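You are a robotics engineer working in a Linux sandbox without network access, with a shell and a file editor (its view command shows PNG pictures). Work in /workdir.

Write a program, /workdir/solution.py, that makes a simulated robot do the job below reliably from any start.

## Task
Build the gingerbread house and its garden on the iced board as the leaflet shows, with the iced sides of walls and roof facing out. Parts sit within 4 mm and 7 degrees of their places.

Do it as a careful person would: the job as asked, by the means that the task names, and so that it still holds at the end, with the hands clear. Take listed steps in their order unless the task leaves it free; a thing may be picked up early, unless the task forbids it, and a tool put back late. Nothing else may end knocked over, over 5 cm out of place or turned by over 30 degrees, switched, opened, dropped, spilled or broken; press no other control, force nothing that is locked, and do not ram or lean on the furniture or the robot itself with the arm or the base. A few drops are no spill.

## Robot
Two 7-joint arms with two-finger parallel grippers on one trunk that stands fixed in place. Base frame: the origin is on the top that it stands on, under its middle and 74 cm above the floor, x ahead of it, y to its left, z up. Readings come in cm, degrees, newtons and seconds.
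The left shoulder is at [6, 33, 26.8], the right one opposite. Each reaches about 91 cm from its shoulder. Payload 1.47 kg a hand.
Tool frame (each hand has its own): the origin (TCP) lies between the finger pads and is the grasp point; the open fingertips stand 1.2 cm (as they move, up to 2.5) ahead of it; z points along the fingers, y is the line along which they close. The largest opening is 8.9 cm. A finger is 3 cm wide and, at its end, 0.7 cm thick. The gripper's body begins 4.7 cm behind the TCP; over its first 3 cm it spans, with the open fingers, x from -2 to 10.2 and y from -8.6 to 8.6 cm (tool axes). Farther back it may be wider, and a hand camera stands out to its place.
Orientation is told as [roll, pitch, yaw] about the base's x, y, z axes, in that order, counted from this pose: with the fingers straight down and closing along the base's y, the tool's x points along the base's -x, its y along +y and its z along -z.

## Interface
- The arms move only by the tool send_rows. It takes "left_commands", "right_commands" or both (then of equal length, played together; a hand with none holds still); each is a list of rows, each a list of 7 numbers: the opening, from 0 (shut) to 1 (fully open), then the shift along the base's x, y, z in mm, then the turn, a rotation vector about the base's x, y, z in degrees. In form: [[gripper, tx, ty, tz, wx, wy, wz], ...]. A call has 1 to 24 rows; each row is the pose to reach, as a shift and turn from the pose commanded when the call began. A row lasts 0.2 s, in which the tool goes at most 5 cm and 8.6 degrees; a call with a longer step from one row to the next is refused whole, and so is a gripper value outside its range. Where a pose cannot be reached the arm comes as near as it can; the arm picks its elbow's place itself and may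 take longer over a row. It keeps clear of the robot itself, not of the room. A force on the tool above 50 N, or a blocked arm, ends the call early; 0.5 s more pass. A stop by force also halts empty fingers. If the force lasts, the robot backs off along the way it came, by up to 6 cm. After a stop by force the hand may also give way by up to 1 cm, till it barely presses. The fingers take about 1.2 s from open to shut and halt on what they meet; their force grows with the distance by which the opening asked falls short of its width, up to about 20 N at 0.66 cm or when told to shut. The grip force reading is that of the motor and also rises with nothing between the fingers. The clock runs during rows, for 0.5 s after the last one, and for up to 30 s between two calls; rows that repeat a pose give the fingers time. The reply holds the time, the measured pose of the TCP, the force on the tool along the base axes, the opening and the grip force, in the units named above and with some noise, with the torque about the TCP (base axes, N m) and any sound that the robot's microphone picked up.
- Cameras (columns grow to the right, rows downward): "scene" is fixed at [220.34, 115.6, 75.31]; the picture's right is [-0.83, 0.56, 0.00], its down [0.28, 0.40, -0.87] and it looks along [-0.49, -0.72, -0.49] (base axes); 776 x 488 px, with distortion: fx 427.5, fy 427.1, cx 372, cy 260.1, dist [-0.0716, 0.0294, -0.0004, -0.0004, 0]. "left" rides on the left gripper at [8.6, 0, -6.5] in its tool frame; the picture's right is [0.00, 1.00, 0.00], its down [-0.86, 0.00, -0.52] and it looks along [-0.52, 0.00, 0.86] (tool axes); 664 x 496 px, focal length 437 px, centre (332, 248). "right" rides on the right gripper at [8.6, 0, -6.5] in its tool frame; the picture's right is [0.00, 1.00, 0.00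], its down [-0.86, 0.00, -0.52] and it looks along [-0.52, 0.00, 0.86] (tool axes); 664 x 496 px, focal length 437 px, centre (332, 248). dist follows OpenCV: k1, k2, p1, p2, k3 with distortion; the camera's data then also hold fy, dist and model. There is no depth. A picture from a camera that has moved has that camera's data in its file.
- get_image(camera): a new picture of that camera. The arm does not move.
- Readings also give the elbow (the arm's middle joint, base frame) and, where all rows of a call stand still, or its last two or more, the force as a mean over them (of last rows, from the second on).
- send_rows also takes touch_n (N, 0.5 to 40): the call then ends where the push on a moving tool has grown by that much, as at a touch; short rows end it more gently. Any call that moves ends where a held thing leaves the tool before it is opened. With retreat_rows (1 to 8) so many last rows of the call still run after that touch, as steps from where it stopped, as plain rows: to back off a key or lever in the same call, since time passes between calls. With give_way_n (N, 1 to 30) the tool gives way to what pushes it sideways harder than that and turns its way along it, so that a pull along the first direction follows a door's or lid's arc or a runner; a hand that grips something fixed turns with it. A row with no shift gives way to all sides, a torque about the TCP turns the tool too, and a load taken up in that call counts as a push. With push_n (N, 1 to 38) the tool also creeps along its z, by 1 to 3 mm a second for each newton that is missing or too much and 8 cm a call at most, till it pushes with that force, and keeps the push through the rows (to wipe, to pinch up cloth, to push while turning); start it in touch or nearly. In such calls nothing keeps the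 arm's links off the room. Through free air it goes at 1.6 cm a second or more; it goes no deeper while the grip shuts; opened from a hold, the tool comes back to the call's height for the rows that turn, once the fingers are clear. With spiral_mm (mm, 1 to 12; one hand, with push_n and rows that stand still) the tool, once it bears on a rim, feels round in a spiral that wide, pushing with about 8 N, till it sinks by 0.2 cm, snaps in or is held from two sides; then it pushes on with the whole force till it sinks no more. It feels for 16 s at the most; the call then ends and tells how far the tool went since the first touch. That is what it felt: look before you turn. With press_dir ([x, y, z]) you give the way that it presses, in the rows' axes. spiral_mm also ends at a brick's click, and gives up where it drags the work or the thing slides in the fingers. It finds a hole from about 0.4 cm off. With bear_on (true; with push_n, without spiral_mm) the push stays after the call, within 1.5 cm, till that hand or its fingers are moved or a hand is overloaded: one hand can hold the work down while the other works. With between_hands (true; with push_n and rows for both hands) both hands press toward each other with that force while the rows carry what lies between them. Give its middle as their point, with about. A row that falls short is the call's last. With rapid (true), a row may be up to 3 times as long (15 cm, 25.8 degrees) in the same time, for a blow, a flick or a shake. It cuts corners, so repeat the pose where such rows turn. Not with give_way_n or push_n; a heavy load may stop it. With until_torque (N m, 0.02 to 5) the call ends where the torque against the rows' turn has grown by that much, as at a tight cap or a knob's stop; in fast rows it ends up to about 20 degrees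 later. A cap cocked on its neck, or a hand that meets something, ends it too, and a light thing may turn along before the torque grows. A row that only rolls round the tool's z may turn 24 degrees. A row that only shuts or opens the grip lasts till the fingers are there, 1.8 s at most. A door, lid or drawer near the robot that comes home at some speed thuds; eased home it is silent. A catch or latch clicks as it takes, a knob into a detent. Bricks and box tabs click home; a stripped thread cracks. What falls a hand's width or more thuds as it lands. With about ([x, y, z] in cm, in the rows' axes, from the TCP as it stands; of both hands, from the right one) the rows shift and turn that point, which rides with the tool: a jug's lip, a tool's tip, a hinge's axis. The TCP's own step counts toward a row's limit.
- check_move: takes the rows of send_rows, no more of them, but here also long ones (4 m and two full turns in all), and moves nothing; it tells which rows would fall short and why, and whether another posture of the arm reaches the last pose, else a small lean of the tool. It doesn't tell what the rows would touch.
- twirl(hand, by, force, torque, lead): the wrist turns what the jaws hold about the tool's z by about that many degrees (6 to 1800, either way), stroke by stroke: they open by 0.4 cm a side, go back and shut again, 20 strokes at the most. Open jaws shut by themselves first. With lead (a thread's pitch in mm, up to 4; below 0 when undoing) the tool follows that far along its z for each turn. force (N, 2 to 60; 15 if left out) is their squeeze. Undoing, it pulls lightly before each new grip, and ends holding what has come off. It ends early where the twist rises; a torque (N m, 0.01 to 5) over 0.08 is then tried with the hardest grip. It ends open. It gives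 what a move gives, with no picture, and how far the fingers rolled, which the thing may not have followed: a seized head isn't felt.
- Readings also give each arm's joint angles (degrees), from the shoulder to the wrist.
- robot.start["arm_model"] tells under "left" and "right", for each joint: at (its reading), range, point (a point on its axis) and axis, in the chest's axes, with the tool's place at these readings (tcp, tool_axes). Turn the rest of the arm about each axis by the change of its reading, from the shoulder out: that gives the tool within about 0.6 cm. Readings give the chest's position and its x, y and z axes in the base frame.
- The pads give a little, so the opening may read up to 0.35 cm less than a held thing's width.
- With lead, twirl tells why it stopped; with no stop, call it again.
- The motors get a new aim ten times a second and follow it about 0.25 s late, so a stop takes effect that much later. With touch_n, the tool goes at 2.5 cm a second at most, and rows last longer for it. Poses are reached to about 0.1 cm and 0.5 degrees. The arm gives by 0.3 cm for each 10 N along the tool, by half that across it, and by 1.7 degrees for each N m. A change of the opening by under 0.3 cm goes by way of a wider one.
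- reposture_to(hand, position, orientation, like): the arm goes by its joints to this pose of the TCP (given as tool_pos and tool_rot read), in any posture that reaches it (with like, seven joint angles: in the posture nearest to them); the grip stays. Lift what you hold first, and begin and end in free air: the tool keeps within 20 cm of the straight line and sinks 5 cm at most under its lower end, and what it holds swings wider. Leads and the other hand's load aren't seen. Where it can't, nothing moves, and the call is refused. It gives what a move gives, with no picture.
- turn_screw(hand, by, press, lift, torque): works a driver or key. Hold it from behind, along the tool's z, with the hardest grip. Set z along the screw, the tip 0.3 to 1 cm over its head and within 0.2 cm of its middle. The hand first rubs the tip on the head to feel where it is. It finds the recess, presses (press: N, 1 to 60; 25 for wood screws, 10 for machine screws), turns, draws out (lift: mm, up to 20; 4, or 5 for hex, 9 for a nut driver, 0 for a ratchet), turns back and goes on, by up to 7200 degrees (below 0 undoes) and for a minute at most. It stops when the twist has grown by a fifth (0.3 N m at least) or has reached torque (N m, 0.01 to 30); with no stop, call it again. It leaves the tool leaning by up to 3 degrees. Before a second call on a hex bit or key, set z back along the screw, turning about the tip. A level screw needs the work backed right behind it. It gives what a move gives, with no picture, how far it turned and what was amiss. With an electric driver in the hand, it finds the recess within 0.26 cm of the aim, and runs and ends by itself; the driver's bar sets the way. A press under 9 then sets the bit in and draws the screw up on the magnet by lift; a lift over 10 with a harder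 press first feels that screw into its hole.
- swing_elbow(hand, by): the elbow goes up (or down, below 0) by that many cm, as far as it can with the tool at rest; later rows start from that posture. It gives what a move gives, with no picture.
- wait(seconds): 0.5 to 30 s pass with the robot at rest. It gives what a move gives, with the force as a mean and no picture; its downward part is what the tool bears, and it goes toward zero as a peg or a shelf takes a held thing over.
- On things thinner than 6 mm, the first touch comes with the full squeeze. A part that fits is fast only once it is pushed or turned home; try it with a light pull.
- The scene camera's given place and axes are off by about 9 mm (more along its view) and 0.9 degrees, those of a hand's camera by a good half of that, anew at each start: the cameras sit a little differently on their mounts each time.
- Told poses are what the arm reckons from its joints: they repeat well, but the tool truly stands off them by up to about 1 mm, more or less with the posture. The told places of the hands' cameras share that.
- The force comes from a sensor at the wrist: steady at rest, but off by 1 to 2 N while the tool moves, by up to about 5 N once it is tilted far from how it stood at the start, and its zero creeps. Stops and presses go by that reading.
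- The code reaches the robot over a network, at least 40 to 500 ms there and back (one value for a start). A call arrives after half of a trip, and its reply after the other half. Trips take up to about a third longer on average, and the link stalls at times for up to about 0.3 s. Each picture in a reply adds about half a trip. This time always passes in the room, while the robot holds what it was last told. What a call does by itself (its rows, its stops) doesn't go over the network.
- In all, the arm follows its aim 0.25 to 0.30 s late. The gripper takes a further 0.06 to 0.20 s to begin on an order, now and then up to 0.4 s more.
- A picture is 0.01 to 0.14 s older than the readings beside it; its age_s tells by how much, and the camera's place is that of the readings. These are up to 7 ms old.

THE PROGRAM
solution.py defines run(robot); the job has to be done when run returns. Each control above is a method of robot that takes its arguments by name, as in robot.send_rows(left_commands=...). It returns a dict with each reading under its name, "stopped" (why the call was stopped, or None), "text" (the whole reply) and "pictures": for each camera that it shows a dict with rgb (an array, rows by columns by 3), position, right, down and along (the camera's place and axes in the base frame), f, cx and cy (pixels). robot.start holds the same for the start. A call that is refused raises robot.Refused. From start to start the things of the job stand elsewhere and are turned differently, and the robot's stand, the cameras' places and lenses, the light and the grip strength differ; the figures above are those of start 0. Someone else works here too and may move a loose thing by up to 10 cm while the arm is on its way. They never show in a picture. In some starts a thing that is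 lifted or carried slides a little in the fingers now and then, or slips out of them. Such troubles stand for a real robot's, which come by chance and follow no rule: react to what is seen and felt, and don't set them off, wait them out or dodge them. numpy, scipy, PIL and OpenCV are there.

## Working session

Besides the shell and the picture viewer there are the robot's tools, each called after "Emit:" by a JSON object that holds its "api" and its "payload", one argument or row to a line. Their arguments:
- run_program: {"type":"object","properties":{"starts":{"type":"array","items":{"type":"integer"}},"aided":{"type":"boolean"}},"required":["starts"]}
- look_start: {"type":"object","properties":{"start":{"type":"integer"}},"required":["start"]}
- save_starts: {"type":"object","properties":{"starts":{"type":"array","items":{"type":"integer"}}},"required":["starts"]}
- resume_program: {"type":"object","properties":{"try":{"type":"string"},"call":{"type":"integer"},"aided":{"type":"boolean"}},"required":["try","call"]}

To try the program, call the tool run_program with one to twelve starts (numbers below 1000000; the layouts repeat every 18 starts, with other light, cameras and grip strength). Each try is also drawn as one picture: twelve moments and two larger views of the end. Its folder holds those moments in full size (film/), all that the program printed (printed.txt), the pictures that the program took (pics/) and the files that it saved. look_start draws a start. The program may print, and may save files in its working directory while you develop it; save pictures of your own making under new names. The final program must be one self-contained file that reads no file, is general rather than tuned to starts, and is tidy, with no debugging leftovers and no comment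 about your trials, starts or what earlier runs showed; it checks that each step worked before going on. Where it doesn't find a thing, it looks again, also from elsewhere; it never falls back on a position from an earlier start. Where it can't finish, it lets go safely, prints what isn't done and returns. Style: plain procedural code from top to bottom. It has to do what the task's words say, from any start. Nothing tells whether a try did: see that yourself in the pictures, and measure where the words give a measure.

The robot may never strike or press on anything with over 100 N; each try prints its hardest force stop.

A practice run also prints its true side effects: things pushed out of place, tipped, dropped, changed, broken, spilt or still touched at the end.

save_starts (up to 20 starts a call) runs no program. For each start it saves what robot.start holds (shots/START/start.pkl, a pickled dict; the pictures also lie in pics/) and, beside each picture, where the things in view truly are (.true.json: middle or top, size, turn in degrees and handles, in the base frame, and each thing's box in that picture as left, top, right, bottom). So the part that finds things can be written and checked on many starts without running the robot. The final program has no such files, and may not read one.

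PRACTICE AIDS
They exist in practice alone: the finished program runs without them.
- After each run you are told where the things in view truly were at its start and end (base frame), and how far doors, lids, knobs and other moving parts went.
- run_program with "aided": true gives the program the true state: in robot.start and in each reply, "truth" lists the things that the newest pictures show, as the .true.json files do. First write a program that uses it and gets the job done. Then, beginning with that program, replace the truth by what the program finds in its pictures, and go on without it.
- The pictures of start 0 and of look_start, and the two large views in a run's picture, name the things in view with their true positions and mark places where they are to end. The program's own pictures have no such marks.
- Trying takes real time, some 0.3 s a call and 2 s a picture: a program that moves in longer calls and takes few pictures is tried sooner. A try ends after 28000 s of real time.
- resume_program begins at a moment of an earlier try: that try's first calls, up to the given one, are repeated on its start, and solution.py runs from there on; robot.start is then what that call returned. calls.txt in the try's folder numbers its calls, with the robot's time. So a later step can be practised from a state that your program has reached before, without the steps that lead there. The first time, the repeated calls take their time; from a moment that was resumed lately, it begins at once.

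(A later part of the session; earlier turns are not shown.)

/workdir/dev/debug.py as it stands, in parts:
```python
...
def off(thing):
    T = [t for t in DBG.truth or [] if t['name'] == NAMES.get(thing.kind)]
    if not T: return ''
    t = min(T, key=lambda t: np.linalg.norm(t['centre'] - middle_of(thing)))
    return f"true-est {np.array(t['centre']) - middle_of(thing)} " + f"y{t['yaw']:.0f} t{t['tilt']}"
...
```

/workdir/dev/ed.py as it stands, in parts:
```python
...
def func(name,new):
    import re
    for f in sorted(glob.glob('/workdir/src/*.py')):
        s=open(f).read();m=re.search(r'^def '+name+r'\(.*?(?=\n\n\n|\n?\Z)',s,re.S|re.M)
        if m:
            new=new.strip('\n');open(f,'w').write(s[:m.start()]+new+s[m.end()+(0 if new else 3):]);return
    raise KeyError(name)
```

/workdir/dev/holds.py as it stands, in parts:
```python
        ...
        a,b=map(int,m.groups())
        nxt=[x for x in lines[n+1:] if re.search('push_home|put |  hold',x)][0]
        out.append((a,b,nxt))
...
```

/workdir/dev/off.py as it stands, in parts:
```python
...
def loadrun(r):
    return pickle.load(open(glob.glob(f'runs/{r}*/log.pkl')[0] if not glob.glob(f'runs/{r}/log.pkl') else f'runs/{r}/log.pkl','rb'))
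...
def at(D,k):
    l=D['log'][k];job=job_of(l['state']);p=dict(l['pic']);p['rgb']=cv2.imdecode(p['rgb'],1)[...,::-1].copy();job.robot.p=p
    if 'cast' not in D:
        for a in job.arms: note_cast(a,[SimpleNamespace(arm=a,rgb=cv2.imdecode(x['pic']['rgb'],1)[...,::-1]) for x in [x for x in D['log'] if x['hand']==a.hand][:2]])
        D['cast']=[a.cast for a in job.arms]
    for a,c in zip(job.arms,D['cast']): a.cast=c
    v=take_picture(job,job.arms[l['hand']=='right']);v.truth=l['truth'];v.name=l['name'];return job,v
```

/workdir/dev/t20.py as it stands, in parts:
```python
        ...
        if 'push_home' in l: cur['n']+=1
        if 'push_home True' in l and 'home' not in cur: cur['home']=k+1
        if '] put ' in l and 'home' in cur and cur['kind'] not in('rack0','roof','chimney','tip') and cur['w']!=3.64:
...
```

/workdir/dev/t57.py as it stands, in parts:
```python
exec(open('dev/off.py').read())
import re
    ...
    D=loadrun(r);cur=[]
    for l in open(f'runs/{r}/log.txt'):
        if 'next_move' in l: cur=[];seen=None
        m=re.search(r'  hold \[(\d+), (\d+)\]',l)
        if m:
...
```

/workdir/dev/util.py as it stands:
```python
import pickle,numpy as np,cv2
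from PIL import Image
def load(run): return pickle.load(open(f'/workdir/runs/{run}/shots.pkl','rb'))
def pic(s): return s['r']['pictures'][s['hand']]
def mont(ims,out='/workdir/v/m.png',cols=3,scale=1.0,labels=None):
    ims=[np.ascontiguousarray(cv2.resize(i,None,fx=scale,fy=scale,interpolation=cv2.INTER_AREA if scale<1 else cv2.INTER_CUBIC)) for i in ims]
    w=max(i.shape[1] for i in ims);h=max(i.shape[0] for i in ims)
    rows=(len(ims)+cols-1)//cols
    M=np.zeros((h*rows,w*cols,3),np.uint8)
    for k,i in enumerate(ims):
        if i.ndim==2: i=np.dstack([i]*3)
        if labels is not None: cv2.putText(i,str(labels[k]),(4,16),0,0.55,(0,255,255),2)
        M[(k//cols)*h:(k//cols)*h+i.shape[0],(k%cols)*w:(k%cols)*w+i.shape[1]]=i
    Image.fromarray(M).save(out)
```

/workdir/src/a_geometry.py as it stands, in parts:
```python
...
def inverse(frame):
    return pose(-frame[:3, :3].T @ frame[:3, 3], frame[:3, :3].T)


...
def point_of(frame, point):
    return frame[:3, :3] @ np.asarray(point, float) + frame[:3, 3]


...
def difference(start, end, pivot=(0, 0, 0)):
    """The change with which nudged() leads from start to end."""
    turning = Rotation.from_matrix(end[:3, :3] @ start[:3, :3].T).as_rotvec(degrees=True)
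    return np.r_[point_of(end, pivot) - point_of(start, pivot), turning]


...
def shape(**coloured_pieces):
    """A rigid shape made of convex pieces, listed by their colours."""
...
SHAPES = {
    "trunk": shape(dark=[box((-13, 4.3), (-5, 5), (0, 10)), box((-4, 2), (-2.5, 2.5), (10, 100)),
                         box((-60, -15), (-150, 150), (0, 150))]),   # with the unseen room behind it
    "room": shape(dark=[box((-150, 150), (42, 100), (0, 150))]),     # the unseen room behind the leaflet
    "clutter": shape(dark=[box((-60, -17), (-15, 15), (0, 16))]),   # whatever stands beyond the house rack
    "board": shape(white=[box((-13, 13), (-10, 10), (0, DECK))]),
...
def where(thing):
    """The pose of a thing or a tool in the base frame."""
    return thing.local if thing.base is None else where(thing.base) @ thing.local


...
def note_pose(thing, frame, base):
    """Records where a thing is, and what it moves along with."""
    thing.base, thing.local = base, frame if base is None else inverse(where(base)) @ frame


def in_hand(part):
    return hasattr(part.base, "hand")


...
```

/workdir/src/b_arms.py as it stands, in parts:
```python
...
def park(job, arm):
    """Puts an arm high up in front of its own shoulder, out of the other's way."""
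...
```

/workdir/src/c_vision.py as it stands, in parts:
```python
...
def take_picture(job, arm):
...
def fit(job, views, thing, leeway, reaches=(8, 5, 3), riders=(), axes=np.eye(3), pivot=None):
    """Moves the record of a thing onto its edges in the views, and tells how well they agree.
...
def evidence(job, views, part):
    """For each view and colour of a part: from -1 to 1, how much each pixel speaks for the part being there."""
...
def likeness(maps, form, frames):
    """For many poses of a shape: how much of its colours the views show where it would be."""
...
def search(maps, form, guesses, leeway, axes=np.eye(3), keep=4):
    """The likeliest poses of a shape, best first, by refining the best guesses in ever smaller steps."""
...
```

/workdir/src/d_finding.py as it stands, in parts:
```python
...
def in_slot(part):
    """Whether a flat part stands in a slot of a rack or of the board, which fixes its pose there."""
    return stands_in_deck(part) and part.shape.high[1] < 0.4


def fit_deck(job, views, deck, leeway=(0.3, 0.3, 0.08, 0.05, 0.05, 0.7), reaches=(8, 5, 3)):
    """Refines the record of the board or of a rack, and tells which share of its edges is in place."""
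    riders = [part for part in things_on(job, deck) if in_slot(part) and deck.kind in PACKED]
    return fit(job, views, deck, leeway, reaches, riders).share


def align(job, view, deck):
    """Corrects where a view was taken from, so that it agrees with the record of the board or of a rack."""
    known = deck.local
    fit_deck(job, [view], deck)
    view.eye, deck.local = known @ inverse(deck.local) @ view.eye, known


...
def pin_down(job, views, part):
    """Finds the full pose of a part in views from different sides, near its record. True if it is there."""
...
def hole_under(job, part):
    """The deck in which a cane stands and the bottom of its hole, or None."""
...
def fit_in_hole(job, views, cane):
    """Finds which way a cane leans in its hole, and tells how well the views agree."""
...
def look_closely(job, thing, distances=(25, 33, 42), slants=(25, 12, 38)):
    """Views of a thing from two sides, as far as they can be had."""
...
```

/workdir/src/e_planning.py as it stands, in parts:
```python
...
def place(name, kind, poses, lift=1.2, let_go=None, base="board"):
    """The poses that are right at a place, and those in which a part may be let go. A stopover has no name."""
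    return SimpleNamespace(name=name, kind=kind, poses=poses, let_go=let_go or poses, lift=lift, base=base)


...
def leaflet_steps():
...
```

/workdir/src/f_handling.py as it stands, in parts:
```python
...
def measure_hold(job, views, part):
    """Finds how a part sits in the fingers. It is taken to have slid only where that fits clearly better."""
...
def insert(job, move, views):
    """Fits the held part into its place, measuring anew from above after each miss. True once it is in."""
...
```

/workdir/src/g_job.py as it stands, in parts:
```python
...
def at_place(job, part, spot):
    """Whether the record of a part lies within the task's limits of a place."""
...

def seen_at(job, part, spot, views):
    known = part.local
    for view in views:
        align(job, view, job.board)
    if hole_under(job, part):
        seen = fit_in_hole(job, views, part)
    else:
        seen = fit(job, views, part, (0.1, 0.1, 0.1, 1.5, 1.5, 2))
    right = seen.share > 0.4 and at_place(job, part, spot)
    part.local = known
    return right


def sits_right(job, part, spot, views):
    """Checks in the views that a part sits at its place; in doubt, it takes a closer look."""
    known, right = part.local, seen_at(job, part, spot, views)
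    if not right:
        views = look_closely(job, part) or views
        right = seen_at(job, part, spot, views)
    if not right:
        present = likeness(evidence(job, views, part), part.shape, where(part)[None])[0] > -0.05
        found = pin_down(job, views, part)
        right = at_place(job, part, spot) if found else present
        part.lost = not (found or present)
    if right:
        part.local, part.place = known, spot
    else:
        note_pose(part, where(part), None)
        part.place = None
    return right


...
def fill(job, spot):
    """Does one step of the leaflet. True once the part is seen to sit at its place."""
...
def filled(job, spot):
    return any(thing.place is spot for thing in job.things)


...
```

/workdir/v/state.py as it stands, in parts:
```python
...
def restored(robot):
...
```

```bash
cd /workdir && rm -f cache/roof_* && for p in 033 036 037; do echo -n "$p: "; cat runs/${p}_start*/log.txt | awk '/next_move/{k=$7" "$8; if($6=="gable")k=$9; if($6=="gumdrop"||$6=="door"||$6=="chimney")k=$6; if($7=="wall"||$7=="roof")k=$7; first=1} /push_home/{ if(first){n[k]++; if($5=="False")m[k]++}; if($5=="False")t[k]++; first=0} END{for(k in n) printf "%s %d/%d(%d); ", k, m[k], n[k], t[k]; print ""}'; done
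cat > /tmp/e.py <<'EOF'
exec(open('dev/ed.py').read())
func('measure_hold','''def measure_hold(job, views, part):
    """Finds how a part sits in the fingers. It is taken to have slid only where that fits clearly better."""
    axes, known, pads = where(part.base)[:3, :3], where(part), point_of(inverse(part.local), Z)
    across = 0 if part.kind in ("chimney", "tree tip") else 0.05    # the fingers' play; these two show too little of it
    plain = fit(job, views, part, (0.12, across, 0.05, 0, 0.7, 0), (6, 4, 3), axes=axes)
    best, least = part.local, plain.count + 6
    slid = search(evidence(job, views, part), part.shape, [known], (0.8, 0, 0.8, 0, 12, 0), axes)[0][1]
    for start in (known, slid):
        note_pose(part, start, part.base)
        result = fit(job, views, part, (0.16, across, 0.16, 0, 6, 0), (10, 6, 4, 3), axes=axes, pivot=pads)
        if result.count > least and result.share > max(plain.share + 0.1, 0.5):
            best, least = part.local, result.count + 3
    part.local = best
''')
EOF
python3 /tmp/e.py; cat dev/ed.py
cat > dev/t59.py <<'EOF'
# replays every hold measurement: plain against wide fit
exec(open('dev/off.py').read())
import re
def pair_(D,a,b):
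    job,v=at(D,a);j2,v2=at(D,b);v2.arm=job.arms[v2.arm.hand=='right'];return job,[v,v2]
for r in sys.argv[1:]:
    D=loadrun(r);L=open(f'runs/{r}/log.txt').read().split('\n')
    for i,l in enumerate(L):
        m=re.search(r'  hold \[(\d+), (\d+)\]',l)
        if not m or 'board' not in L[i-1]: continue
        a,b=map(int,m.groups())
        job,views=pair_(D,a,b)
        part=[t for t in job.things if in_hand(t)][0]
        fit_deck(job, views[:1], job.board);align(job, views[1], job.board)
        s=part.local;axes, known, pads = where(part.base)[:3, :3], where(part), point_of(inverse(part.local), Z);o=[]
        def rep(x): o.append(f'{x.count:.0f}/{x.sought} {x.share:.2f} '+' '.join(f'{y:+.2f}' for y in difference(s,part.local,part.shape.middle)[[0,1,2,4]]))
        for across in (0,0.05):
            part.local=s;rep(fit(job, views, part, (0.12, across, 0.05, 0, 0.7, 0), (6, 4, 3), axes=axes))
        slid = search(evidence(job, views, part), part.shape, [known], (0.8, 0, 0.8, 0, 12, 0), axes)[0][1]
        for start in (known, slid):
            note_pose(part, start, part.base)
            rep(fit(job, views, part, (0.16, across, 0.16, 0, 6, 0), (10, 6, 4, 3), axes=axes, pivot=pads))
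        nxt=[x for x in L[i+1:] if re.search('push_home|put |  hold',x)][0].split('] ',1)[1][:15].strip()
        print(r,a,part.kind.replace(' ','_'),'low' if 'push_home True' in L[i-3] else 'up','|',' | '.join(o),'|',nxt,flush=True)
EOF
R=($(cd runs; ls -d 03[367]_start*)); time (OMP_NUM_THREADS=1 python3 dev/t59.py ${R[@]:0:12} > v/h1.txt & OMP_NUM_THREADS=1 python3 dev/t59.py ${R[@]:12} > v/h2.txt; wait); wc -l v/h?.txt
```

```text
033: window 1/7(1); chimney 0/7(0); tree foot 4/14(8); candy cane 0/29(0); tree tip 0/14(0); wall 3/14(6); roof 0/14(0); gumdrop 4/27(6); doorway 2/7(3); door 1/7(1); 
036: window 3/8(7); chimney 0/10(0); garden rack0.0 0/2(0); tree foot 9/16(29); candy cane 2/33(2); tree tip 0/16(0); wall 2/16(3); roof 1/16(1); gumdrop 12/32(14); doorway 4/8(8); door 4/8(10); 
037: window 0/8(0); garden rack0.0 0/1(0); chimney 0/7(0); garden rack1.2000000000000002 0/1(0); tree foot 3/16(3); candy cane 1/30(1); garden rack1.2 0/1(0); tree tip 1/17(1); wall 4/16(4); roof 0/15(0); gumdrop 6/34(9); doorway 2/8(6); door 2/8(2); 
import glob
def rep(a,b,n=1):
    hits=[f for f in sorted(glob.glob('/workdir/src/*.py')) if a in open(f).read()]
    c=sum(open(f).read().count(a) for f in hits)
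    assert c==n or (n==0 and c),(c,a)
    for f in hits: s=open(f).read();open(f,'w').write(s.replace(a,b))
def func(name,new):
    import re
    for f in sorted(glob.glob('/workdir/src/*.py')):
        s=open(f).read();m=re.search(r'^def '+name+r'\(.*?(?=\n\n\n|\n?\Z)',s,re.S|re.M)
        if m:
            new=new.strip('\n');open(f,'w').write(s[:m.start()]+new+s[m.end()+(0 if new else 3):]);return
    raise KeyError(name)
   464 v/h1.txt
   487 v/h2.txt
   951 total
real	3m56.915s
user	7m34.768s
sys	0m6.742s
```

```bash
cd /workdir && cat > dev/t60.py <<'EOF'
import numpy as np,collections
R=[]
for l in open('v/h1.txt').readlines()+open('v/h2.txt').readlines():
    p=l.strip().split(' | ');h=p[0].split();F=[np.array(x.replace('/',' ').split(),float) for x in p[1:5]]
    R.append((h,F,p[5],l.strip()))
print('wide accepted or nearly:')
for h,F,n,l in R:
    pl=F[1];w=max(F[2:],key=lambda f:f[0])
    if w[0]>pl[0]+4 and w[2]>max(pl[2]+.06,.45): print('*' if w[0]>pl[0]+6 and w[2]>max(pl[2]+.1,.5) else ' ',*h,'|',*pl,'|',*w,n)
S=collections.defaultdict(list)
for h,F,n,l in R: S[h[2],h[3]].append(np.r_[F[0][2:],F[1][2:]])
np.set_printoptions(precision=2,suppress=True,linewidth=200)
for k in sorted(S):
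    if k[0] in('chimney','tree_tip','roof'): print(k,len(S[k]),np.sqrt(np.mean(np.square(S[k]),0)),np.abs(S[k]).max(0)[[1,3,6,7,8]])
EOF
python3 dev/t60.py
```

```text
wide accepted or nearly:
* 033_start56 161 cane up | 40.0 91.0 0.44 -0.23 -0.01 -0.03 -1.25 | 58.0 91.0 0.63 -0.2 -0.02 0.26 -8.47 push_home True
  033_start60 146 tree_tip low | 12.0 16.0 0.72 -0.01 -0.01 -0.01 -0.05 | 25.0 30.0 0.82 0.01 -0.01 -0.14 -0.17 put True  cpu 2
  033_start69 56 door low | 7.0 19.0 0.34 0.04 -0.03 -0.0 -0.08 | 17.0 37.0 0.47 -0.07 -0.05 -1.35 7.03 hold [58, 59]
  033_start69 79 chimney up | 89.0 111.0 0.81 0.12 0.05 0.39 -2.1 | 100.0 110.0 0.91 0.03 0.05 0.49 -1.96 push_home True
  033_start69 86 tree_foot up | 61.0 77.0 0.79 0.08 0.03 -0.08 -1.17 | 69.0 80.0 0.87 0.13 0.03 -0.09 -2.64 push_home True
* 036_start78 105 chimney low | 36.0 42.0 0.86 -0.18 -0.04 -0.05 -2.69 | 43.0 44.0 0.97 -0.16 -0.04 -0.1 -4.02 put True  cpu 6
  036_start80 101 tree_tip low | 29.0 36.0 0.82 0.08 0.01 0.0 -0.4 | 34.0 38.0 0.9 0.1 -0.01 -0.02 -0.56 put True  cpu 4
* 036_start80 122 cane up | 35.0 79.0 0.44 -0.15 -0.04 -0.04 0.45 | 43.0 77.0 0.56 -0.1 0.01 -0.2 1.51 push_home False
  037_start73 140 cane low | 18.0 37.0 0.48 0.02 0.01 0.01 -0.03 | 26.0 45.0 0.58 -0.1 0.02 0.97 -8.52 hold [142, 14
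* 037_start74 51 front_gable low | 127.0 190.0 0.67 -0.03 0.02 0.1 -0.67 | 152.0 180.0 0.85 -0.34 0.02 -0.6 -7.3 hold [53, 54]
* 037_start74 53 front_gable up | 142.0 269.0 0.53 -0.11 0.04 0.03 0.85 | 187.0 268.0 0.7 -0.37 0.05 -0.32 -7.68 push_home True
* 037_start74 153 tree_tip up | 24.0 74.0 0.32 -0.11 0.02 -0.04 -1.06 | 57.0 67.0 0.85 0.39 0.02 -0.35 -11.6 put False  cpu
* 037_start74 201 cane up | 52.0 96.0 0.54 -0.16 0.0 -0.01 0.6 | 63.0 88.0 0.72 -0.16 0.01 -0.35 0.54 push_home True
  037_start74 209 orange_gumdrop up | 22.0 26.0 0.86 0.08 0.06 0.16 -0.31 | 27.0 27.0 0.99 0.08 0.04 0.25 -3.44 push_home True
  037_start86 208 orange_gumdrop low | 1.0 12.0 0.04 0.04 0.0 0.01 -0.01 | 9.0 19.0 0.46 0.31 0.03 -0.26 -42.38 put True  cpu 2
  037_start87 153 orange_gumdrop low | 3.0 11.0 0.19 0.25 -0.01 0.05 -0.08 | 9.0 18.0 0.49 0.4 0.0 -0.45 -46.68 put True  cpu 2
('chimney', 'low') 21 [0.76 0.06 0.   0.04 0.61 0.79 0.06 0.03 0.03 0.66] [0.13 0.1  0.18 0.06 0.09]
('chimney', 'up') 21 [0.86 0.08 0.   0.12 0.9  0.88 0.08 0.03 0.13 0.85] [0.18 0.41 0.17 0.06 0.42]
('roof', 'low') 46 [0.65 0.11 0.   0.04 0.4  0.77 0.12 0.07 0.03 0.31] [0.44 0.12 0.49 0.17 0.06]
('roof', 'up') 49 [0.68 0.2  0.   0.09 0.38 0.82 0.2  0.08 0.08 0.43] [0.42 0.25 0.44 0.18 0.2 ]
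('tree_tip', 'low') 46 [0.76 0.05 0.   0.02 0.31 0.76 0.05 0.03 0.02 0.3 ] [0.09 0.05 0.1  0.08 0.06]
('tree_tip', 'up') 48 [0.75 0.08 0.   0.07 0.4  0.76 0.07 0.03 0.06 0.39] [0.16 0.12 0.17 0.07 0.11]
```

```bash
cd /workdir && cat > /tmp/e.py <<'EOF'
exec(open('dev/ed.py').read())
func('seen_at','''def seen_at(job, part, spot, views):
    """Fits the record of a part that was put at a place. True if the views bear the result out."""
    for view in views:
        align(job, view, job.board)
    if hole_under(job, part):
        seen = fit_in_hole(job, views, part)
    else:
        seen = fit(job, views, part, (0.1, 0.1, 0.1, 1.5, 1.5, 2))
    return seen.share > 0.4 if at_place(job, part, spot) else seen.share > 0.65 and seen.count > 60
''')
func('sits_right','''def sits_right(job, part, spot, views):
    """Checks in the views that a part sits at its place; in doubt, it takes a closer look."""
    known, right = part.local, seen_at(job, part, spot, views) and at_place(job, part, spot)
    if not right:
        part.local = known
        views = look_closely(job, part) or views
        present = likeness(evidence(job, views, part), part.shape, where(part)[None])[0] > -0.05
        found = seen_at(job, part, spot, views) or pin_down(job, views, part)
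        right = at_place(job, part, spot) if found else present
        part.lost = not (found or present)
    if right:
        part.local, part.place = known, spot
    else:
        note_pose(part, where(part), part.base if in_slot(part) else None)
        part.place = None
    return right
''')
rep("""    across = 0 if part.kind in ("chimney", "tree tip") else 0.05    # the fingers' play; these two show too little of it
""","""    across = 0 if part.kind in ("chimney", "tree tip") else 0.05    # the fingers' play, where it matters
""")
EOF
python3 /tmp/e.py; python3 - <<'EOF'
import glob,re
# second looks: what the new rule would say
for f in sorted(glob.glob('runs/03[0-9]_start*/log.txt')):
    L=open(f).read().split('\n')
    for i,l in enumerate(L):
        if 'sits_right' in l:
            j=i-1;blk=[]
            while not re.search(r'\] (put|sits_right|FILL|inspect)|agree inspect',L[j]): blk.append(L[j]);j-=1
            blk=[x for x in blk[::-1] if re.search('seen_at|fit_in_hole',x)]
            if len(blk)>1 and 'chimney' not in blk[0]:
                print(f.split('/')[1],'|',' | '.join(re.sub(r'\s+',' ',x.split('] ',1)[1]).replace('fit seen_at','')[:100] for x in blk+[l]))
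EOF
sed -n '/left tree tip left/,/FILL left tree tip/p' runs/037_start74/log.txt | grep -v "fit_deck" | cut -c1-170 | head -60
```

```text
033_start56 |   roof [65, 66] 101/124 [ 0.49 -0.08 -0.13 0.26 -1.17 1.62]  |   roof [67, 68] 125/154 [ 0.62 -0.06 -0.08 0.48 -0.46 0.61]  | sits_right True cpu 4.8
033_start56 |   roof [215, 216] 24/37 [ 0.5 -0.01 -0.07 -0.08 -2.32 1.02]  |   roof [217, 218] 109/128 [ 0.52 -0.08 0.02 -0.22 -0.97 -0.26]  | sits_right True cpu 3.5
036_start77 |   front gable [55, 56] 91/146 [-0.45 -0.25 -0.16 0.22 0.07 0.32]  |   front gable [57, 58] 135/167 [-0.26 -0.03 -0.05 -0.09 -3.12 0.01]  | sits_right True cpu 2.4
037_start74 |   front gable [55, 56] 217/270 [-0.04 0.24 0.39 5.6 0.56 -0.12]  |   front gable [57, 58] 145/190 [-0.13 0.38 0.23 5.37 0.85 0.73]  | sits_right True cpu 2.9
037_start74 |   roof [73, 74] 38/84 [ 0. 0.35 -0.21 -0.31 -2.38 -3.92]  |   roof [75, 76] 62/185 [ 0.25 -0.14 -0.04 0.3 -9.09 -2.87]  | sits_right False cpu 3.7
037_start74 |   front gable [244, 245] 106/142 [0.54 0.4 0.42 5.15 5.17 0.33]  |   front gable [246, 247] 68/207 [ 0.21 -0.03 -0.04 -0.33 -0.93 2.72]  | sits_right True cpu 2.5
037_start74 |   front gable [248, 249] 102/139 [0.52 0.37 0.39 5.12 5.26 0.26]  |   front gable [250, 251] 69/212 [ 0.21 -0.06 -0.1 -0.3 -1.16 2.73]  | sits_right True cpu 2.5
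037_start86 |   roof [80, 81] 28/79 [ 0.03 -0.13 -0.14 -0.23 -1.83 2.13]  |   roof [82, 83] 104/107 [ 0.16 0.05 -0.08 0.33 -0.47 0.25]  | sits_right True cpu 1.8
[646 1113s/1680 p149] next_move ===== left tree tip left tree tip right w 0.60 0.00 1.46 2.19 gap 2.00 2.00 hover 5.75
[652 1126s/1692 p150]   agree still_there tree tip [150] 124/124
[657 1135s/1702 p150] line_up [1.35]
[671 1153s/1723 p150]   grip True calls 16 0.60 0.59 3.10 | 0 0 0 0 0 3
[672 1155s/1727 p150] take True 2.90 
[679 1164s/1751 p152]   hold [152, 151] 1/2 62/73 [ 0.04 -0.07 -0.34] 
[686 1172s/1763 p152] line_up [-3.06 -3.52]
[688 1180s/1778 p152]     stop send_rows right [51.66, -16.53, 8.06] [0.1, -0.8, -0.3] 0.60 3.20 stopped in row 5 (right hand): touch 
[689 1181s/1781 p152]     stop send_rows right [51.7, -16.51, 8.03] [-0.1, -0.9, -0.5] 0.60 2.70 stopped in row 4 (right hand): touch 
[690 1183s/1785 p152]     stop send_rows right [51.75, -16.49, 7.99] [-0.2, -1.2, -0.5] 0.60 3.10 stopped in row 5 (right hand): touch 
[690 1183s/1785 p152] push_home False [-0.04 -0.04  2.14]
[693 1185s/1794 p154]   hold [153, 154] 2/2 55/65 [ -0.23  -0.43 -11.59] 
[695 1190s/1801 p154] put False  cpu 2.8
[695 1190s/1801 p154] next_move ===== None garden rack1.2000000000000002 right w 0.60 0.00 1.60 2.17 gap None 1.10 hover 2.20
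[701 1200s/1828 p156]   hold [156, 155] 2/2 47/52 [-0.12  0.13  0.21] 
[704 1205s/1836 p156] line_up [ 0.54 -0.31]
[705 1209s/1845 p156]     stop send_rows right [38.38, 19.33, 4.66] [-0.5, -0.8, -1.1] 0.60 2.90 stopped in row 17 (right hand): touch 
[705 1209s/1845 p156] push_home True [0.02 0.04 0.05]
[707 1209s/1849 p158]   hold [157, 158] 0/0 7/7 [ 0.04 -0.01 -0.03] 
[713 1218s/1868 p160] put True  cpu 3.3
[713 1218s/1868 p160] next_move ===== left tree tip left tree tip right w 0.60 0.50 1.96 2.98 gap 2.00 2.00 hover 5.75
[716 1224s/1879 p161]   agree still_there tree tip [161] 121/124
[720 1232s/1891 p161] line_up [0.11]
[746 1267s/1941 p161]   grip True calls 27 0.60 0.59 2.90 | 0 1 0 0 0 0 1 0 0 0 0 2
[747 1269s/1945 p161] take True 2.90 
[753 1278s/1970 p163]   hold [163, 162] 2/2 61/72 [ 0.07 -0.03 -0.49] 
[761 1288s/1988 p163] line_up [-2.58  4.31]
[764 1301s/2016 p163]     stop send_rows right [51.69, -16.39, 5.88] [-0.4, -0.9, -1.1] 0.60 2.70 stopped in row 3 (right hand): touch 
[764 1301s/2016 p163] push_home True [-0.05  0.06 -0.03]
[766 1301s/2020 p165]   hold [164, 165] 0/0 21/24 [-0.07  0.   -0.4 ] 
[773 1312s/2036 p167] put True  cpu 2.8
[773 1312s/2036 p167]   fit seen_at tree tip [166, 167] 130/173 [-0.08  0.07 -0.01 -0.32  0.52  0.19] 
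[773 1312s/2036 p167] sits_right True 
[773 1312s/2036 p167] FILL left tree tip True
```

```bash
cd /workdir && cat mk.sh; ls dev; cat src/b_arms.py | sed -n 1,60p; sed -n 290,300p runs/037_start74/calls.txt | cut -c1-150
```

```text
#!/bin/bash
# mk.sh [final|extra.py]
cd /workdir; python3 - "$@" <<'P'
import glob,sys
s='\n\n'.join(open(f).read() for f in sorted(glob.glob('src/*.py')))
if sys.argv[1:]!=['final']: s+=''.join(open(f).read() for f in sys.argv[1:])+open('dev/debug.py').read()
open('solution.py','w').write(s);compile(s,'solution.py','exec');print(len(s.split('\n')),'lines')
P
ba.py
base0.py
big.py
cane.py
chk.py
collect.py
debug.py
e1.py
e2.py
e20.py
e21.py
e22.py
e23.py
e24.py
e25.py
e26.py
e27.py
e3.py
e4.py
e5.py
e6.py
ebase.py
ed.py
ends.py
held.py
holds.py
legs.py
lg.sh
lint.py
marks.py
meas.py
miss.py
mont.py
off.py
show.py
slides.py
smoke.py
state.py
sum.sh
summ.py
t10.py
t11.py
t12.py
t13.py
t14.py
t15.py
t16.py
t17.py
t18.py
t19.py
t2.py
t20.py
t21.py
t22.py
t23.py
t24.py
t3.py
t30.py
t31.py
t32.py
t33.py
t34.py
t35.py
t36.py
t37.py
t38.py
t39.py
t4.py
t40.py
t41.py
t42.py
t43.py
t44.py
t5.py
t50.py
t51.py
t52.py
t53.py
t54.py
t55.py
t56.py
t57.py
t58.py
t59.py
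t6.py
t60.py
t7.py
t8.py
t9.py
t_kin.py
util.py
# ---------------------------------------------------------------- the arms

DOWN = turn(Y, 180)     # the tool's axes at roll, pitch and yaw zero
FULL_GAP = 8.88


def load_arm(start, hand):
    """An arm's joints and tool as they lie with all joint readings at zero, and its camera."""
    model = start["arm_model"][hand]
    chest = pose(start["chest position"], np.transpose(start["chest axes"]))
    frame, axes, points = chest, [], []
    for axis, point, angle in zip(unit(model["axis"]), np.array(model["point"]), model["at"]):
        axes.append(frame[:3, :3] @ axis)
        points.append(point_of(frame, point))
        frame = frame @ pose(point) @ turn(axis, -angle) @ pose(-point)
    tool = pose(model["tcp"], Rotation.from_matrix(np.transpose(model["tool_axes"])).as_matrix())
    return SimpleNamespace(hand=hand, axes=unit(axes), points=np.array(points), zero_tool=frame @ tool,
                           limits=np.array(model["range"]), base=None, bound_for=[], swing=0, asked_gap=FULL_GAP,
                           mount=inverse(chest @ tool) @ told_camera(start["pictures"][hand]), mount_error=np.eye(4))


def told_camera(picture):
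    axes = np.transpose([picture["right"], picture["down"], picture["along"]])
    return pose(picture["position"], Rotation.from_matrix(axes).as_matrix())


def link_frames(arm, postures):
    """For many postures: how each of the seven links has moved from zero, and the tool's pose."""
    frames = [np.tile(np.eye(4), (len(postures), 1, 1))]
    for axis, point, angles in zip(arm.axes, arm.points, np.transpose(postures)):
        joint = frames[0].copy()
        joint[:, :3, :3] = spin(axis, angles)
        joint[:, :3, 3] = point - joint[:, :3, :3] @ point
        frames.append(frames[-1] @ joint)
    return frames[1:] + [frames[-1] @ arm.zero_tool]


def tool_at(arm, posture):
    return link_frames(arm, [posture])[-1][0]


def wrist_freedom(postures):
    """How many degrees the wrist is from its singular posture, near which the robot finds no way."""
    return np.hypot(np.abs(postures[..., 4]) - 85, postures[..., 5] + 8)


def postures_for(arm, tool):
    """The postures that reach a pose, found in closed form for a sweep of the last joint."""
    axes, (shoulder, elbow, wrist, flange) = arm.axes, arm.points[[0, 3, 5, 6]]
    moved = tool @ inverse(arm.zero_tool)
    q7 = np.arange(-166.0, 167.0, 2.0)
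    hand = moved[:3, :3] @ spin(axes[6], -q7)
    reach = point_of(moved, flange) + hand @ (wrist - flange) - shoulder
    upper, fore = elbow - shoulder, wrist - elbow
    cosine = ((reach ** 2).sum(1) - upper @ upper - fore @ fore) / (2 * np.linalg.norm(upper) * np.linalg.norm(fore))
    within = np.abs(cosine) < 0.95
    if not within.any():
        return np.zeros((0, 7))
    q7, hand, reach = q7[within], hand[within], unit(reach[within])
    q4 = angle_about(axes[3], fore, upper) + np.degrees(np.arccos(cosine[within]))
290 483.9 s send_rows
291 484.1 s get_image
292 484.5 s get_image
293 487.1 s reposture_to
294 489.5 s reposture_to
295 491.7 s reposture_to
296 491.9 s get_image
297 495.9 s reposture_to
298 496.1 s get_image
299 500.6 s reposture_to
300 502.1 s reposture_to
```

```bash
cd /workdir && cat dev/state.py; cat dev/ebase.py | head -40; ls -t dev/e*.py | head -3; cat dev/e27.py | cut -c1-200 | head -40; sed -n 280,292p runs/037_start74/calls.txt
```

```text
# state.py run picture -> v/state.py : literal job state for resumed runs
import pickle,sys,glob,base64,zlib
D=pickle.load(open((glob.glob(f'runs/{sys.argv[1]}/log.pkl')+glob.glob(f'runs/{sys.argv[1]}*/log.pkl'))[0],'rb'));l=D['log'][int(sys.argv[2])]
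print('call',l['n'])
open('v/state.py','w').write(f'''
import pickle,base64,zlib
def restored(robot):
    st=pickle.loads(zlib.decompress(base64.b64decode({base64.b64encode(zlib.compress(pickle.dumps(l['state'])))!r})))
    job=SimpleNamespace(robot=robot,arms=[SimpleNamespace(**a) for a in st['arms']],things=[],large={{}})
    for k,l,b,p,lost in st['things']:
        t=add_thing(job,k,l.copy());t.lost=lost
        if p: t.place=[s for s in leaflet_steps() if s.name==p][0]
        if k in PATTERNS: job.large[k]=t
    for t,(k,l,b,p,lost) in zip(job.things,st['things']): t.base=None if b is None else job.arms[b=='right'] if isinstance(b,str) else job.things[b]
    job.board=job.large.get('board');note_readings(job,robot.wait(seconds=0.5));return job
''')
def setup(robot):
    global job,left,right,R
    job=restored(robot);left,right=job.arms;R={}
    sr=robot.send_rows
    def s2(**k):
        r=sr(**k);R['r']=r;R['crash']=R.get('crash') or 'crash' in r['text'];return r
    robot.send_rows=s2
    for a in job.arms: park(job,a)
def goto(arm,kind,i):
    part=[p for p in job.things if p.kind==kind][i];R['crash']=False
    for h in sorted(HOLDS[kind],key=lambda h:h.cost):
        T=where(part)@h.tool
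        q=T[2,2]<-.9 and room_for_hand(job,part,T,h.width)[1]>0.1 and reach(job,arm,[backed_off(T,6),T],arm.posture)
        if q: break
    travel(job,arm,q[0]);still_there(job,take_picture(job,arm),part);T=where(part)@h.tool
    glide(job,arm,backed_off(T,4),gap=h.width+1.4,rest=1);glide(job,arm,T,step=.8);arm.T=T;arm.w=h.width
def rows(gs,offs=None,arms=None,**k):
    offs=[np.eye(4)]*len(gs) if offs is None else offs if isinstance(offs,list) else [offs]*len(gs)
    c={a.hand+'_commands':[[float(np.clip((a.w+g)/FULL_GAP,0,1))]+(difference(where(a),a.T@o)*(10,10,10,1,1,1)).tolist() for g,o in zip(gs,offs)] for a in arms or job.arms}
    note_readings(job,job.robot.send_rows(**c,**k));return R['r']
def still(gs,arms=None,**k):
    note_readings(job,job.robot.send_rows(**{a.hand+'_commands':[[float(np.clip((a.w+g)/FULL_GAP,0,1)),0,0,0,0,0,0] for g in gs] for a in arms or job.arms},**k));return R['r']
def report(out):
    with open('grip.txt','w') as f:
        for n,o in out.items(): f.write(f"{n:10s} L "+' '.join(f'{x[0]:.0f}' for x in o)+'  R '+' '.join(f'{x[1]:.0f}' for x in o)+'\n')
dev/ends.py
dev/e27.py
dev/e26.py


def build(job, steps):
    views = survey(job); robot = job.robot; out = open('cane.txt', 'w')
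    loose = [add_thing(job, kind, NOWHERE) for kind in ("chimney", "cane", "cane")]
    for part in loose: part.lost = not find(job, part, views)
    for part in loose: set_aside(job, part, lambda one: on_board(job, one))
    sr = robot.send_rows; R = {}
    def s2(**k):
        r = sr(**k); R['r'] = r; return r
    robot.send_rows = s2
    spot = [s for s in steps if s.kind == 'cane'][0]
    def note(arm, tool, f0):
        pause(job); return f'z{where(arm)[2, 3] - tool[2, 3]:.2f} F{np.round(arm.force - f0, 1)} '
    def trials(job, move, views):
        arm, part, above = move.arm, move.part, where(move.arm); lift = move.spot.lift
        out.write(f'{move.spot.base} hold cost {move.hold.cost} closing {where(arm)[:3, 1]} z {where(arm)[:3, 2]}\n')
        for method in ('push', 'spiral'):
          for e in (0.12, 0.25):
            for d in (X, -X, Y, -Y):
                tool = aim(job, move, views); D = (tool @ part.local)[:3, :3] @ d; T = pose(e * D) @ tool
                glide(job, arm, shift(z=move.hover) @ T); glide(job, arm, shift(z=lift + 0.5) @ T, step=0.4, touch_n=3)
                line_up(job, arm, shift(z=lift + 0.25) @ T, part.local[:3, 3], [X, Y]); pause(job); f0 = arm.force
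                s = f'{method} {np.round(difference(tool, where(arm), part.local[:3, 3])[:2], 2)} {off(part)[8:]} | '
                for force in (1.2, 2, 2) if method == 'push' else (1.2,):
                    glide(job, arm, at_height(where(arm), tool[2, 3] - 0.15), step=0.1, touch_n=force); s += note(arm, tool, f0)
                    if where(arm)[2, 3] - tool[2, 3] < 0.2: break
                if method == 'spiral' and where(arm)[2, 3] - tool[2, 3] > 0.2:
                    t0 = DBG.t
                    note_readings(job, robot.send_rows(**{arm.hand + '_commands': [[arm.asked_gap / FULL_GAP, 0, 0, 0, 0, 0, 0]] * 2}, push_n=4, spiral_mm=4, press_dir=[0, 0, -1]))
                    txt = ' '.join(l for l in R['r']['text'].split('\n') if not l.startswith(('left_', 'right_', 'chest', 'time', 'truth')))[:200]
                    s += f'{DBG.t - t0:.0f}s ' + note(arm, tool, f0) + f'{np.round(difference(tool, where(arm))[:2], 2)} ' + txt
                glide(job, arm, at_height(where(arm), tool[2, 3] + move.hover), above, step=1.2)
                views = look_anew(job, views); out.write(s + '\n'); out.flush()
                if not holding(job, arm): return False
        return _insert(job, move, views)
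    _insert = insert; globals()['insert'] = trials
    for _ in range(2):
        move = next_move(job, loose[1:], [spot])
        if not move or not carry_out(job, move): break
280 469.5 s send_rows
281 470.4 s send_rows
282 471.4 s send_rows
283 472.3 s send_rows
284 473.3 s send_rows
285 474.2 s send_rows
286 475.2 s send_rows
287 478.9 s send_rows
288 480.1 s send_rows
289 482.8 s send_rows
290 483.9 s send_rows
291 484.1 s get_image
292 484.5 s get_image
```

```bash
cd /workdir && python3 dev/state.py 037_start74 56 && cat > dev/e28.py <<'EOF'


def run(robot):
    job = restored(robot); job.trunk = job.things[0]; steps = leaflet_steps()
    part = [t for t in job.things if t.kind == 'front gable'][0]
    views = [take_picture(job, arm) for arm in job.arms[::-1]]
    print(sits_right(job, part, steps[3], views))
    for spot in steps[3:7]:
        print(spot.name, filled(job, spot) or fill(job, spot))
    for arm in job.arms: park(job, arm)
EOF
./mk.sh && python3 dev/lint.py && python3 dev/smoke.py 023_start7 | tail -3; ./mk.sh v/state.py dev/e28.py
```

```text
call 292
2161 lines
unused []
long []
The house and its garden are built.
[744 0s/124 p170] END
2182 lines
```

Emit:
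{"api": "resume_program", "payload": {
  "try": "037_start74",
  "call": 292
}}

```text
start 74: the program ran to its end; ended at 975 s after 265 calls; force stops 0; side effects: none; picture: runs/038_start74/film.png
truly, at the start (base frame, cm): iced board middle [45.0, -7.2, 0.9], turned 92.0 degrees; gable with doorway middle [42.2, -44.2, 6.2], turned 89.0 degrees; gable with window middle [34.7, -44.1, 6.2], turned 89.0 degrees; red door cookie middle [45.8, 30.2, 3.2], turned 85.0 degrees; chimney cookie middle [26.2, 36.4, 2.1], turned -10.0 degrees; side wall cookie middle [50.2, -44.4, 3.8], turned 89.0 degrees; roof cookie middle [42.6, -30.3, 4.4], turned 89.0 degrees; tree cookie with a foot middle [44.2, 17.2, 3.6], turned 85.0 degrees; tree cookie with a tip middle [38.2, 17.8, 3.8], turned 85.0 degrees; candy cane middle [58.6, 13.8, 0.5], turned 156.0 degrees; side wall cookie middle [50.6, -30.5, 3.8], turned 89.0 degrees; roof cookie middle [35.1, -30.1, 4.4], turned 89.0 degrees; tree cookie with a foot middle [44.7, 23.7, 3.6], turned 85.0 degrees; tree cookie with a tip middle [38.8, 24.3, 3.8], turned 85.0 degrees; candy cane middle [27.7, 30.9, 0.5], turned -112.0 degrees; gumdrop middle [53.7, 22.9, 3.3], turned 85.0 degrees
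truly, at the end (base frame, cm): iced board middle [45.0, -7.2, 0.9], turned 92.0 degrees; gable with doorway middle [46.2, -6.4, 6.8], turned 91.0 degrees; gable with window middle [36.9, -7.4, 6.2], turned -88.0 degrees; red door cookie middle [47.8, -5.3, 3.2], turned 2.0 degrees; chimney cookie middle [26.2, 36.4, 2.1], turned -10.0 degrees; side wall cookie middle [41.6, -11.7, 3.8], turned 2.0 degrees; roof cookie middle [44.1, -17.6, 3.8], turned -61.0 degrees; tree cookie with a foot middle [44.2, 17.2, 3.6], turned 85.0 degrees; tree cookie with a tip middle [38.2, 17.8, 3.8], turned 85.0 degrees; candy cane middle [58.6, 13.8, 0.5], turned 156.0 degrees; side wall cookie middle [41.3, -2.6, 3.8], turned -178.0 degrees; roof cookie middle [35.1, -30.1, 4.4], turned 89.0 degrees; tree cookie with a foot middle [44.7, 23.7, 3.6], turned 85.0 degrees; tree cookie with a tip middle [38.8, 24.3, 3.8], turned 85.0 degrees; candy cane middle [27.7, 30.9, 0.5], turned -112.0 degrees; gumdrop middle [53.7, 22.9, 3.3], turned 85.0 degrees
True
gable with the doorway True
door True
FAILED left roof
left roof True
right roof True
[265 975s/1258 p74] END
```

```bash
cd /workdir && head -16 runs/038_start74/log.txt | cut -c1-200
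```

```text
[3 486s/614 p1]   fit fit_deck board [0] 92/92 [-0.02 -0.01  0.   -0.   -0.    0.01] 
[3 486s/614 p1]   fit fit_deck board [1] 110/112 [0.05 0.1  0.   0.03 0.02 0.17] 
[3 486s/615 p1]   fit seen_at front gable [0, 1] 214/271 [-0.03  0.22  0.31  4.56  0.43 -0.16] 
[3 486s/615 p1] sits_right True 
[3 486s/615 p1] next_move ===== door door left w 0.70 1.00 1.00 1.99 gap 2.10 2.10 hover 11.20
[5 493s/620 p1]     posture off right 17.55
[8 497s/624 p2]   fit fit_deck garden rack [2] 360/394 [ 0.   -0.03 -0.06  0.09  0.17 -0.02] 
[8 497s/624 p2]   agree still_there door [2] 49/49
[16 509s/632 p2] line_up [-1.92]
[24 519s/641 p2]   grip True calls 13 0.72 0.64 2.20 | 0 0 3
[25 522s/644 p2] take True 2.00 
[34 539s/672 p4]   fit fit_deck board [4] 85/88 [ 0.04  0.05 -0.01  0.03  0.01  0.13] 
[34 539s/672 p4]   fit fit_deck board [3] 105/113 [-0.03 -0.1   0.    0.   -0.01 -0.1 ] 
[34 539s/673 p4]   hold [4, 3] 20/23 39/45 [-0.01 -0.12 -0.18] 
[42 553s/688 p4] line_up [-1.74 -5.21]
[43 557s/694 p4]     stop send_rows left [48.77, -5.22, 6.1] [-0.2, 0.5, 0.7] 0.67 2.20 stopped in row 16 (left hand): touch 
```

```bash
cd /workdir && cat > dev/t61.py <<'EOF'
exec(open('dev/off.py').read())
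def pair_(D,a,b):
    job,v=at(D,a);j2,v2=at(D,b);v2.arm=job.arms[v2.arm.hand=='right'];return job,[v,v2]
for r,a,b in (('037_start74',55,56),('037_start74',57,58),('038_start74',0,1),('036_start77',55,56),('036_start77',57,58),('024_start7',61,62),('024_start7',63,64)):
    D=loadrun(r);job,views=pair_(D,a,b)
    part=[t for t in job.things if t.kind=='front gable'][0];s=where(part)
    for v in views: align(job,v,job.board)
    print(r,a,b)
    for lee,reaches,n in (((0.1,0.1,0.1,1.5,1.5,2),(8,5,3),3),((0.2,0.2,0.2,3,3,2),(8,8,5,3),1)):
        note_pose(part,s,job.board)
        for k in range(n):
            x=fit(job,views,part,lee,reaches);print('  ',lee[0],k,f'{x.count:.0f}/{x.sought}',difference(s,where(part),part.shape.middle))
EOF
OMP_NUM_THREADS=1 python3 dev/t61.py; python3 - <<'EOF'
import glob,re,sys
sys.path.insert(0,'dev');exec(open('dev/off.py').read())
import collections
S=collections.defaultdict(list)
for f in sorted(glob.glob('runs/03[0-7]_start*/log.txt')):
    for l in open(f):
        m=re.search(r'seen_at (.*) \[\d+, \d+\] (\d+)/(\d+) \[([^]]*)\]',l)
        if m:
            d=np.array(m.group(4).split(),float);F=SHAPES[m.group(1)]
            S[m.group(1)].append((round(d[2]+np.radians(np.hypot(d[3],d[4]))*F.high[0],2),f[5:16]))
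for k in S: print(k,len(S[k]),[(float(a),b) for a,b in sorted(S[k])[::-1][:9]])
EOF
```

```text
037_start74 55 56
   0.1 0 217/270 [-0.04  0.24  0.39  5.62  0.55 -0.12]
   0.1 1 238/271 [-0.03  0.31  0.56  8.45  0.57 -0.12]
   0.1 2 239/271 [-0.03  0.32  0.57  8.61  0.53 -0.13]
   0.2 0 238/271 [-0.03  0.32  0.57  8.5   0.53 -0.13]
037_start74 57 58
   0.1 0 145/190 [-0.13  0.38  0.23  5.38  0.85  0.73]
   0.1 1 152/191 [-0.06  0.39  0.4   6.88  0.44  0.21]
   0.1 2 151/189 [-0.03  0.4   0.49  7.35  0.32  0.01]
   0.2 0 152/190 [-0.06  0.39  0.4   6.82  0.47  0.23]
038_start74 0 1
   0.1 0 214/272 [-0.03  0.22  0.31  4.55  0.43 -0.16]
   0.1 1 244/274 [-0.02  0.33  0.57  8.52  0.39 -0.17]
   0.1 2 242/272 [-0.02  0.33  0.59  8.7   0.34 -0.16]
   0.2 0 243/273 [-0.02  0.33  0.58  8.61  0.37 -0.16]
036_start77 55 56
   0.1 0 86/143 [-0.44 -0.24 -0.15  0.06  0.    0.42]
   0.1 1 102/141 [-0.46 -0.36 -0.25  0.06 -0.27 -0.23]
   0.1 2 110/140 [-0.46 -0.39 -0.28  0.21 -0.36 -0.59]
   0.2 0 92/140 [-0.45 -0.31 -0.2   0.14 -0.12  0.14]
036_start77 57 58
   0.1 0 135/167 [-0.26 -0.03 -0.05 -0.13 -3.11  0.02]
   0.1 1 133/165 [-0.27 -0.03 -0.07 -0.16 -3.12  0.04]
   0.1 2 133/165 [-0.27 -0.03 -0.07 -0.16 -3.12  0.04]
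   0.2 0 133/165 [-0.27 -0.03 -0.06 -0.16 -3.12  0.04]
024_start7 61 62
   0.1 0 45/156 [-0.3   0.12  0.02 -0.76 -1.31  1.65]
   0.1 1 120/153 [-0.53 -0.06 -0.19  0.33 -2.21 -1.37]
   0.1 2 120/152 [-0.53 -0.09 -0.22  0.68 -2.14 -1.41]
   0.2 0 119/152 [-0.53 -0.09 -0.22  0.68 -2.14 -1.39]
024_start7 63 64
   0.1 0 93/111 [-0.34  0.03 -0.06  0.14 -4.02  0.05]
   0.1 1 88/104 [-0.33  0.02 -0.05  0.05 -4.23  0.08]
   0.1 2 88/104 [-0.33  0.03 -0.05  0.02 -4.25  0.08]
   0.2 0 59/117 [-0.32  0.04  0.09 -0.21  9.31  0.15]
back gable 33 [(0.69, '037_start74'), (0.66, '037_start74'), (0.3, '037_start74'), (0.25, '036_start72'), (0.05, '036_start77'), (0.03, '033_start71'), (0.03, '033_start65'), (0.03, '032_start31'), (0.01, '033_start68')]
wall 62 [(0.05, '037_start73'), (0.05, '033_start69'), (0.05, '032_start44'), (0.05, '032_start39'), (0.04, '037_start79'), (0.04, '037_start74'), (0.04, '033_start61'), (0.04, '033_start56'), (0.04, '032_start23')]
front gable 37 [(1.32, '037_start74'), (1.29, '037_start74'), (1.08, '037_start74'), (0.9, '037_start74'), (0.51, '036_start81'), (0.38, '036_start78'), (0.34, '032_start44'), (0.33, '036_start80'), (0.33, '036_start77')]
door 31 [(0.02, '036_start78'), (0.01, '032_start31'), (-0.0, '032_start27'), (-0.01, '036_start80'), (-0.01, '033_start56'), (-0.02, '037_start76'), (-0.02, '037_start74'), (-0.02, '033_start71'), (-0.02, '033_start65')]
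roof 66 [(0.83, '037_start74'), (0.17, '037_start86'), (0.15, '033_start56'), (0.12, '033_start56'), (0.11, '032_start27'), (0.08, '033_start68'), (0.08, '033_start60'), (0.06, '032_start19'), (0.05, '037_start84')]
chimney 33 [(0.12, '032_start31'), (0.09, '032_start18'), (0.08, '037_start86'), (0.07, '033_start69'), (0.05, '033_start71'), (0.04, '037_start84'), (0.04, '037_start76'), (0.04, '032_start22'), (0.03, '037_start82')]
tree foot 62 [(0.1, '036_start75'), (0.1, '032_start39'), (0.08, '036_start78'), (0.07, '037_start74'), (0.05, '037_start84'), (0.05, '033_start69'), (0.03, '037_start76'), (0.03, '036_start78'), (0.03, '033_start68')]
tree tip 62 [(0.07, '036_start88'), (0.03, '036_start85'), (0.03, '032_start19'), (0.02, '037_start74'), (0.01, '037_start82'), (0.01, '037_start79'), (0.01, '036_start75'), (0.01, '033_start71'), (0.01, '033_start68')]
orange gumdrop 60 [(0.06, '036_start75'), (0.05, '033_start71'), (0.05, '033_start71'), (0.05, '033_start69'), (0.04, '036_start88'), (0.04, '032_start44'), (0.03, '037_start84'), (0.03, '036_start77'), (0.03, '033_start65')]
purple gumdrop 62 [(0.06, '037_start84'), (0.06, '037_start76'), (0.06, '037_start74'), (0.06, '032_start18'), (0.05, '033_start56'), (0.05, '032_start44'), (0.05, '032_start39'), (0.05, '032_start22'), (0.05, '032_start19')]
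```

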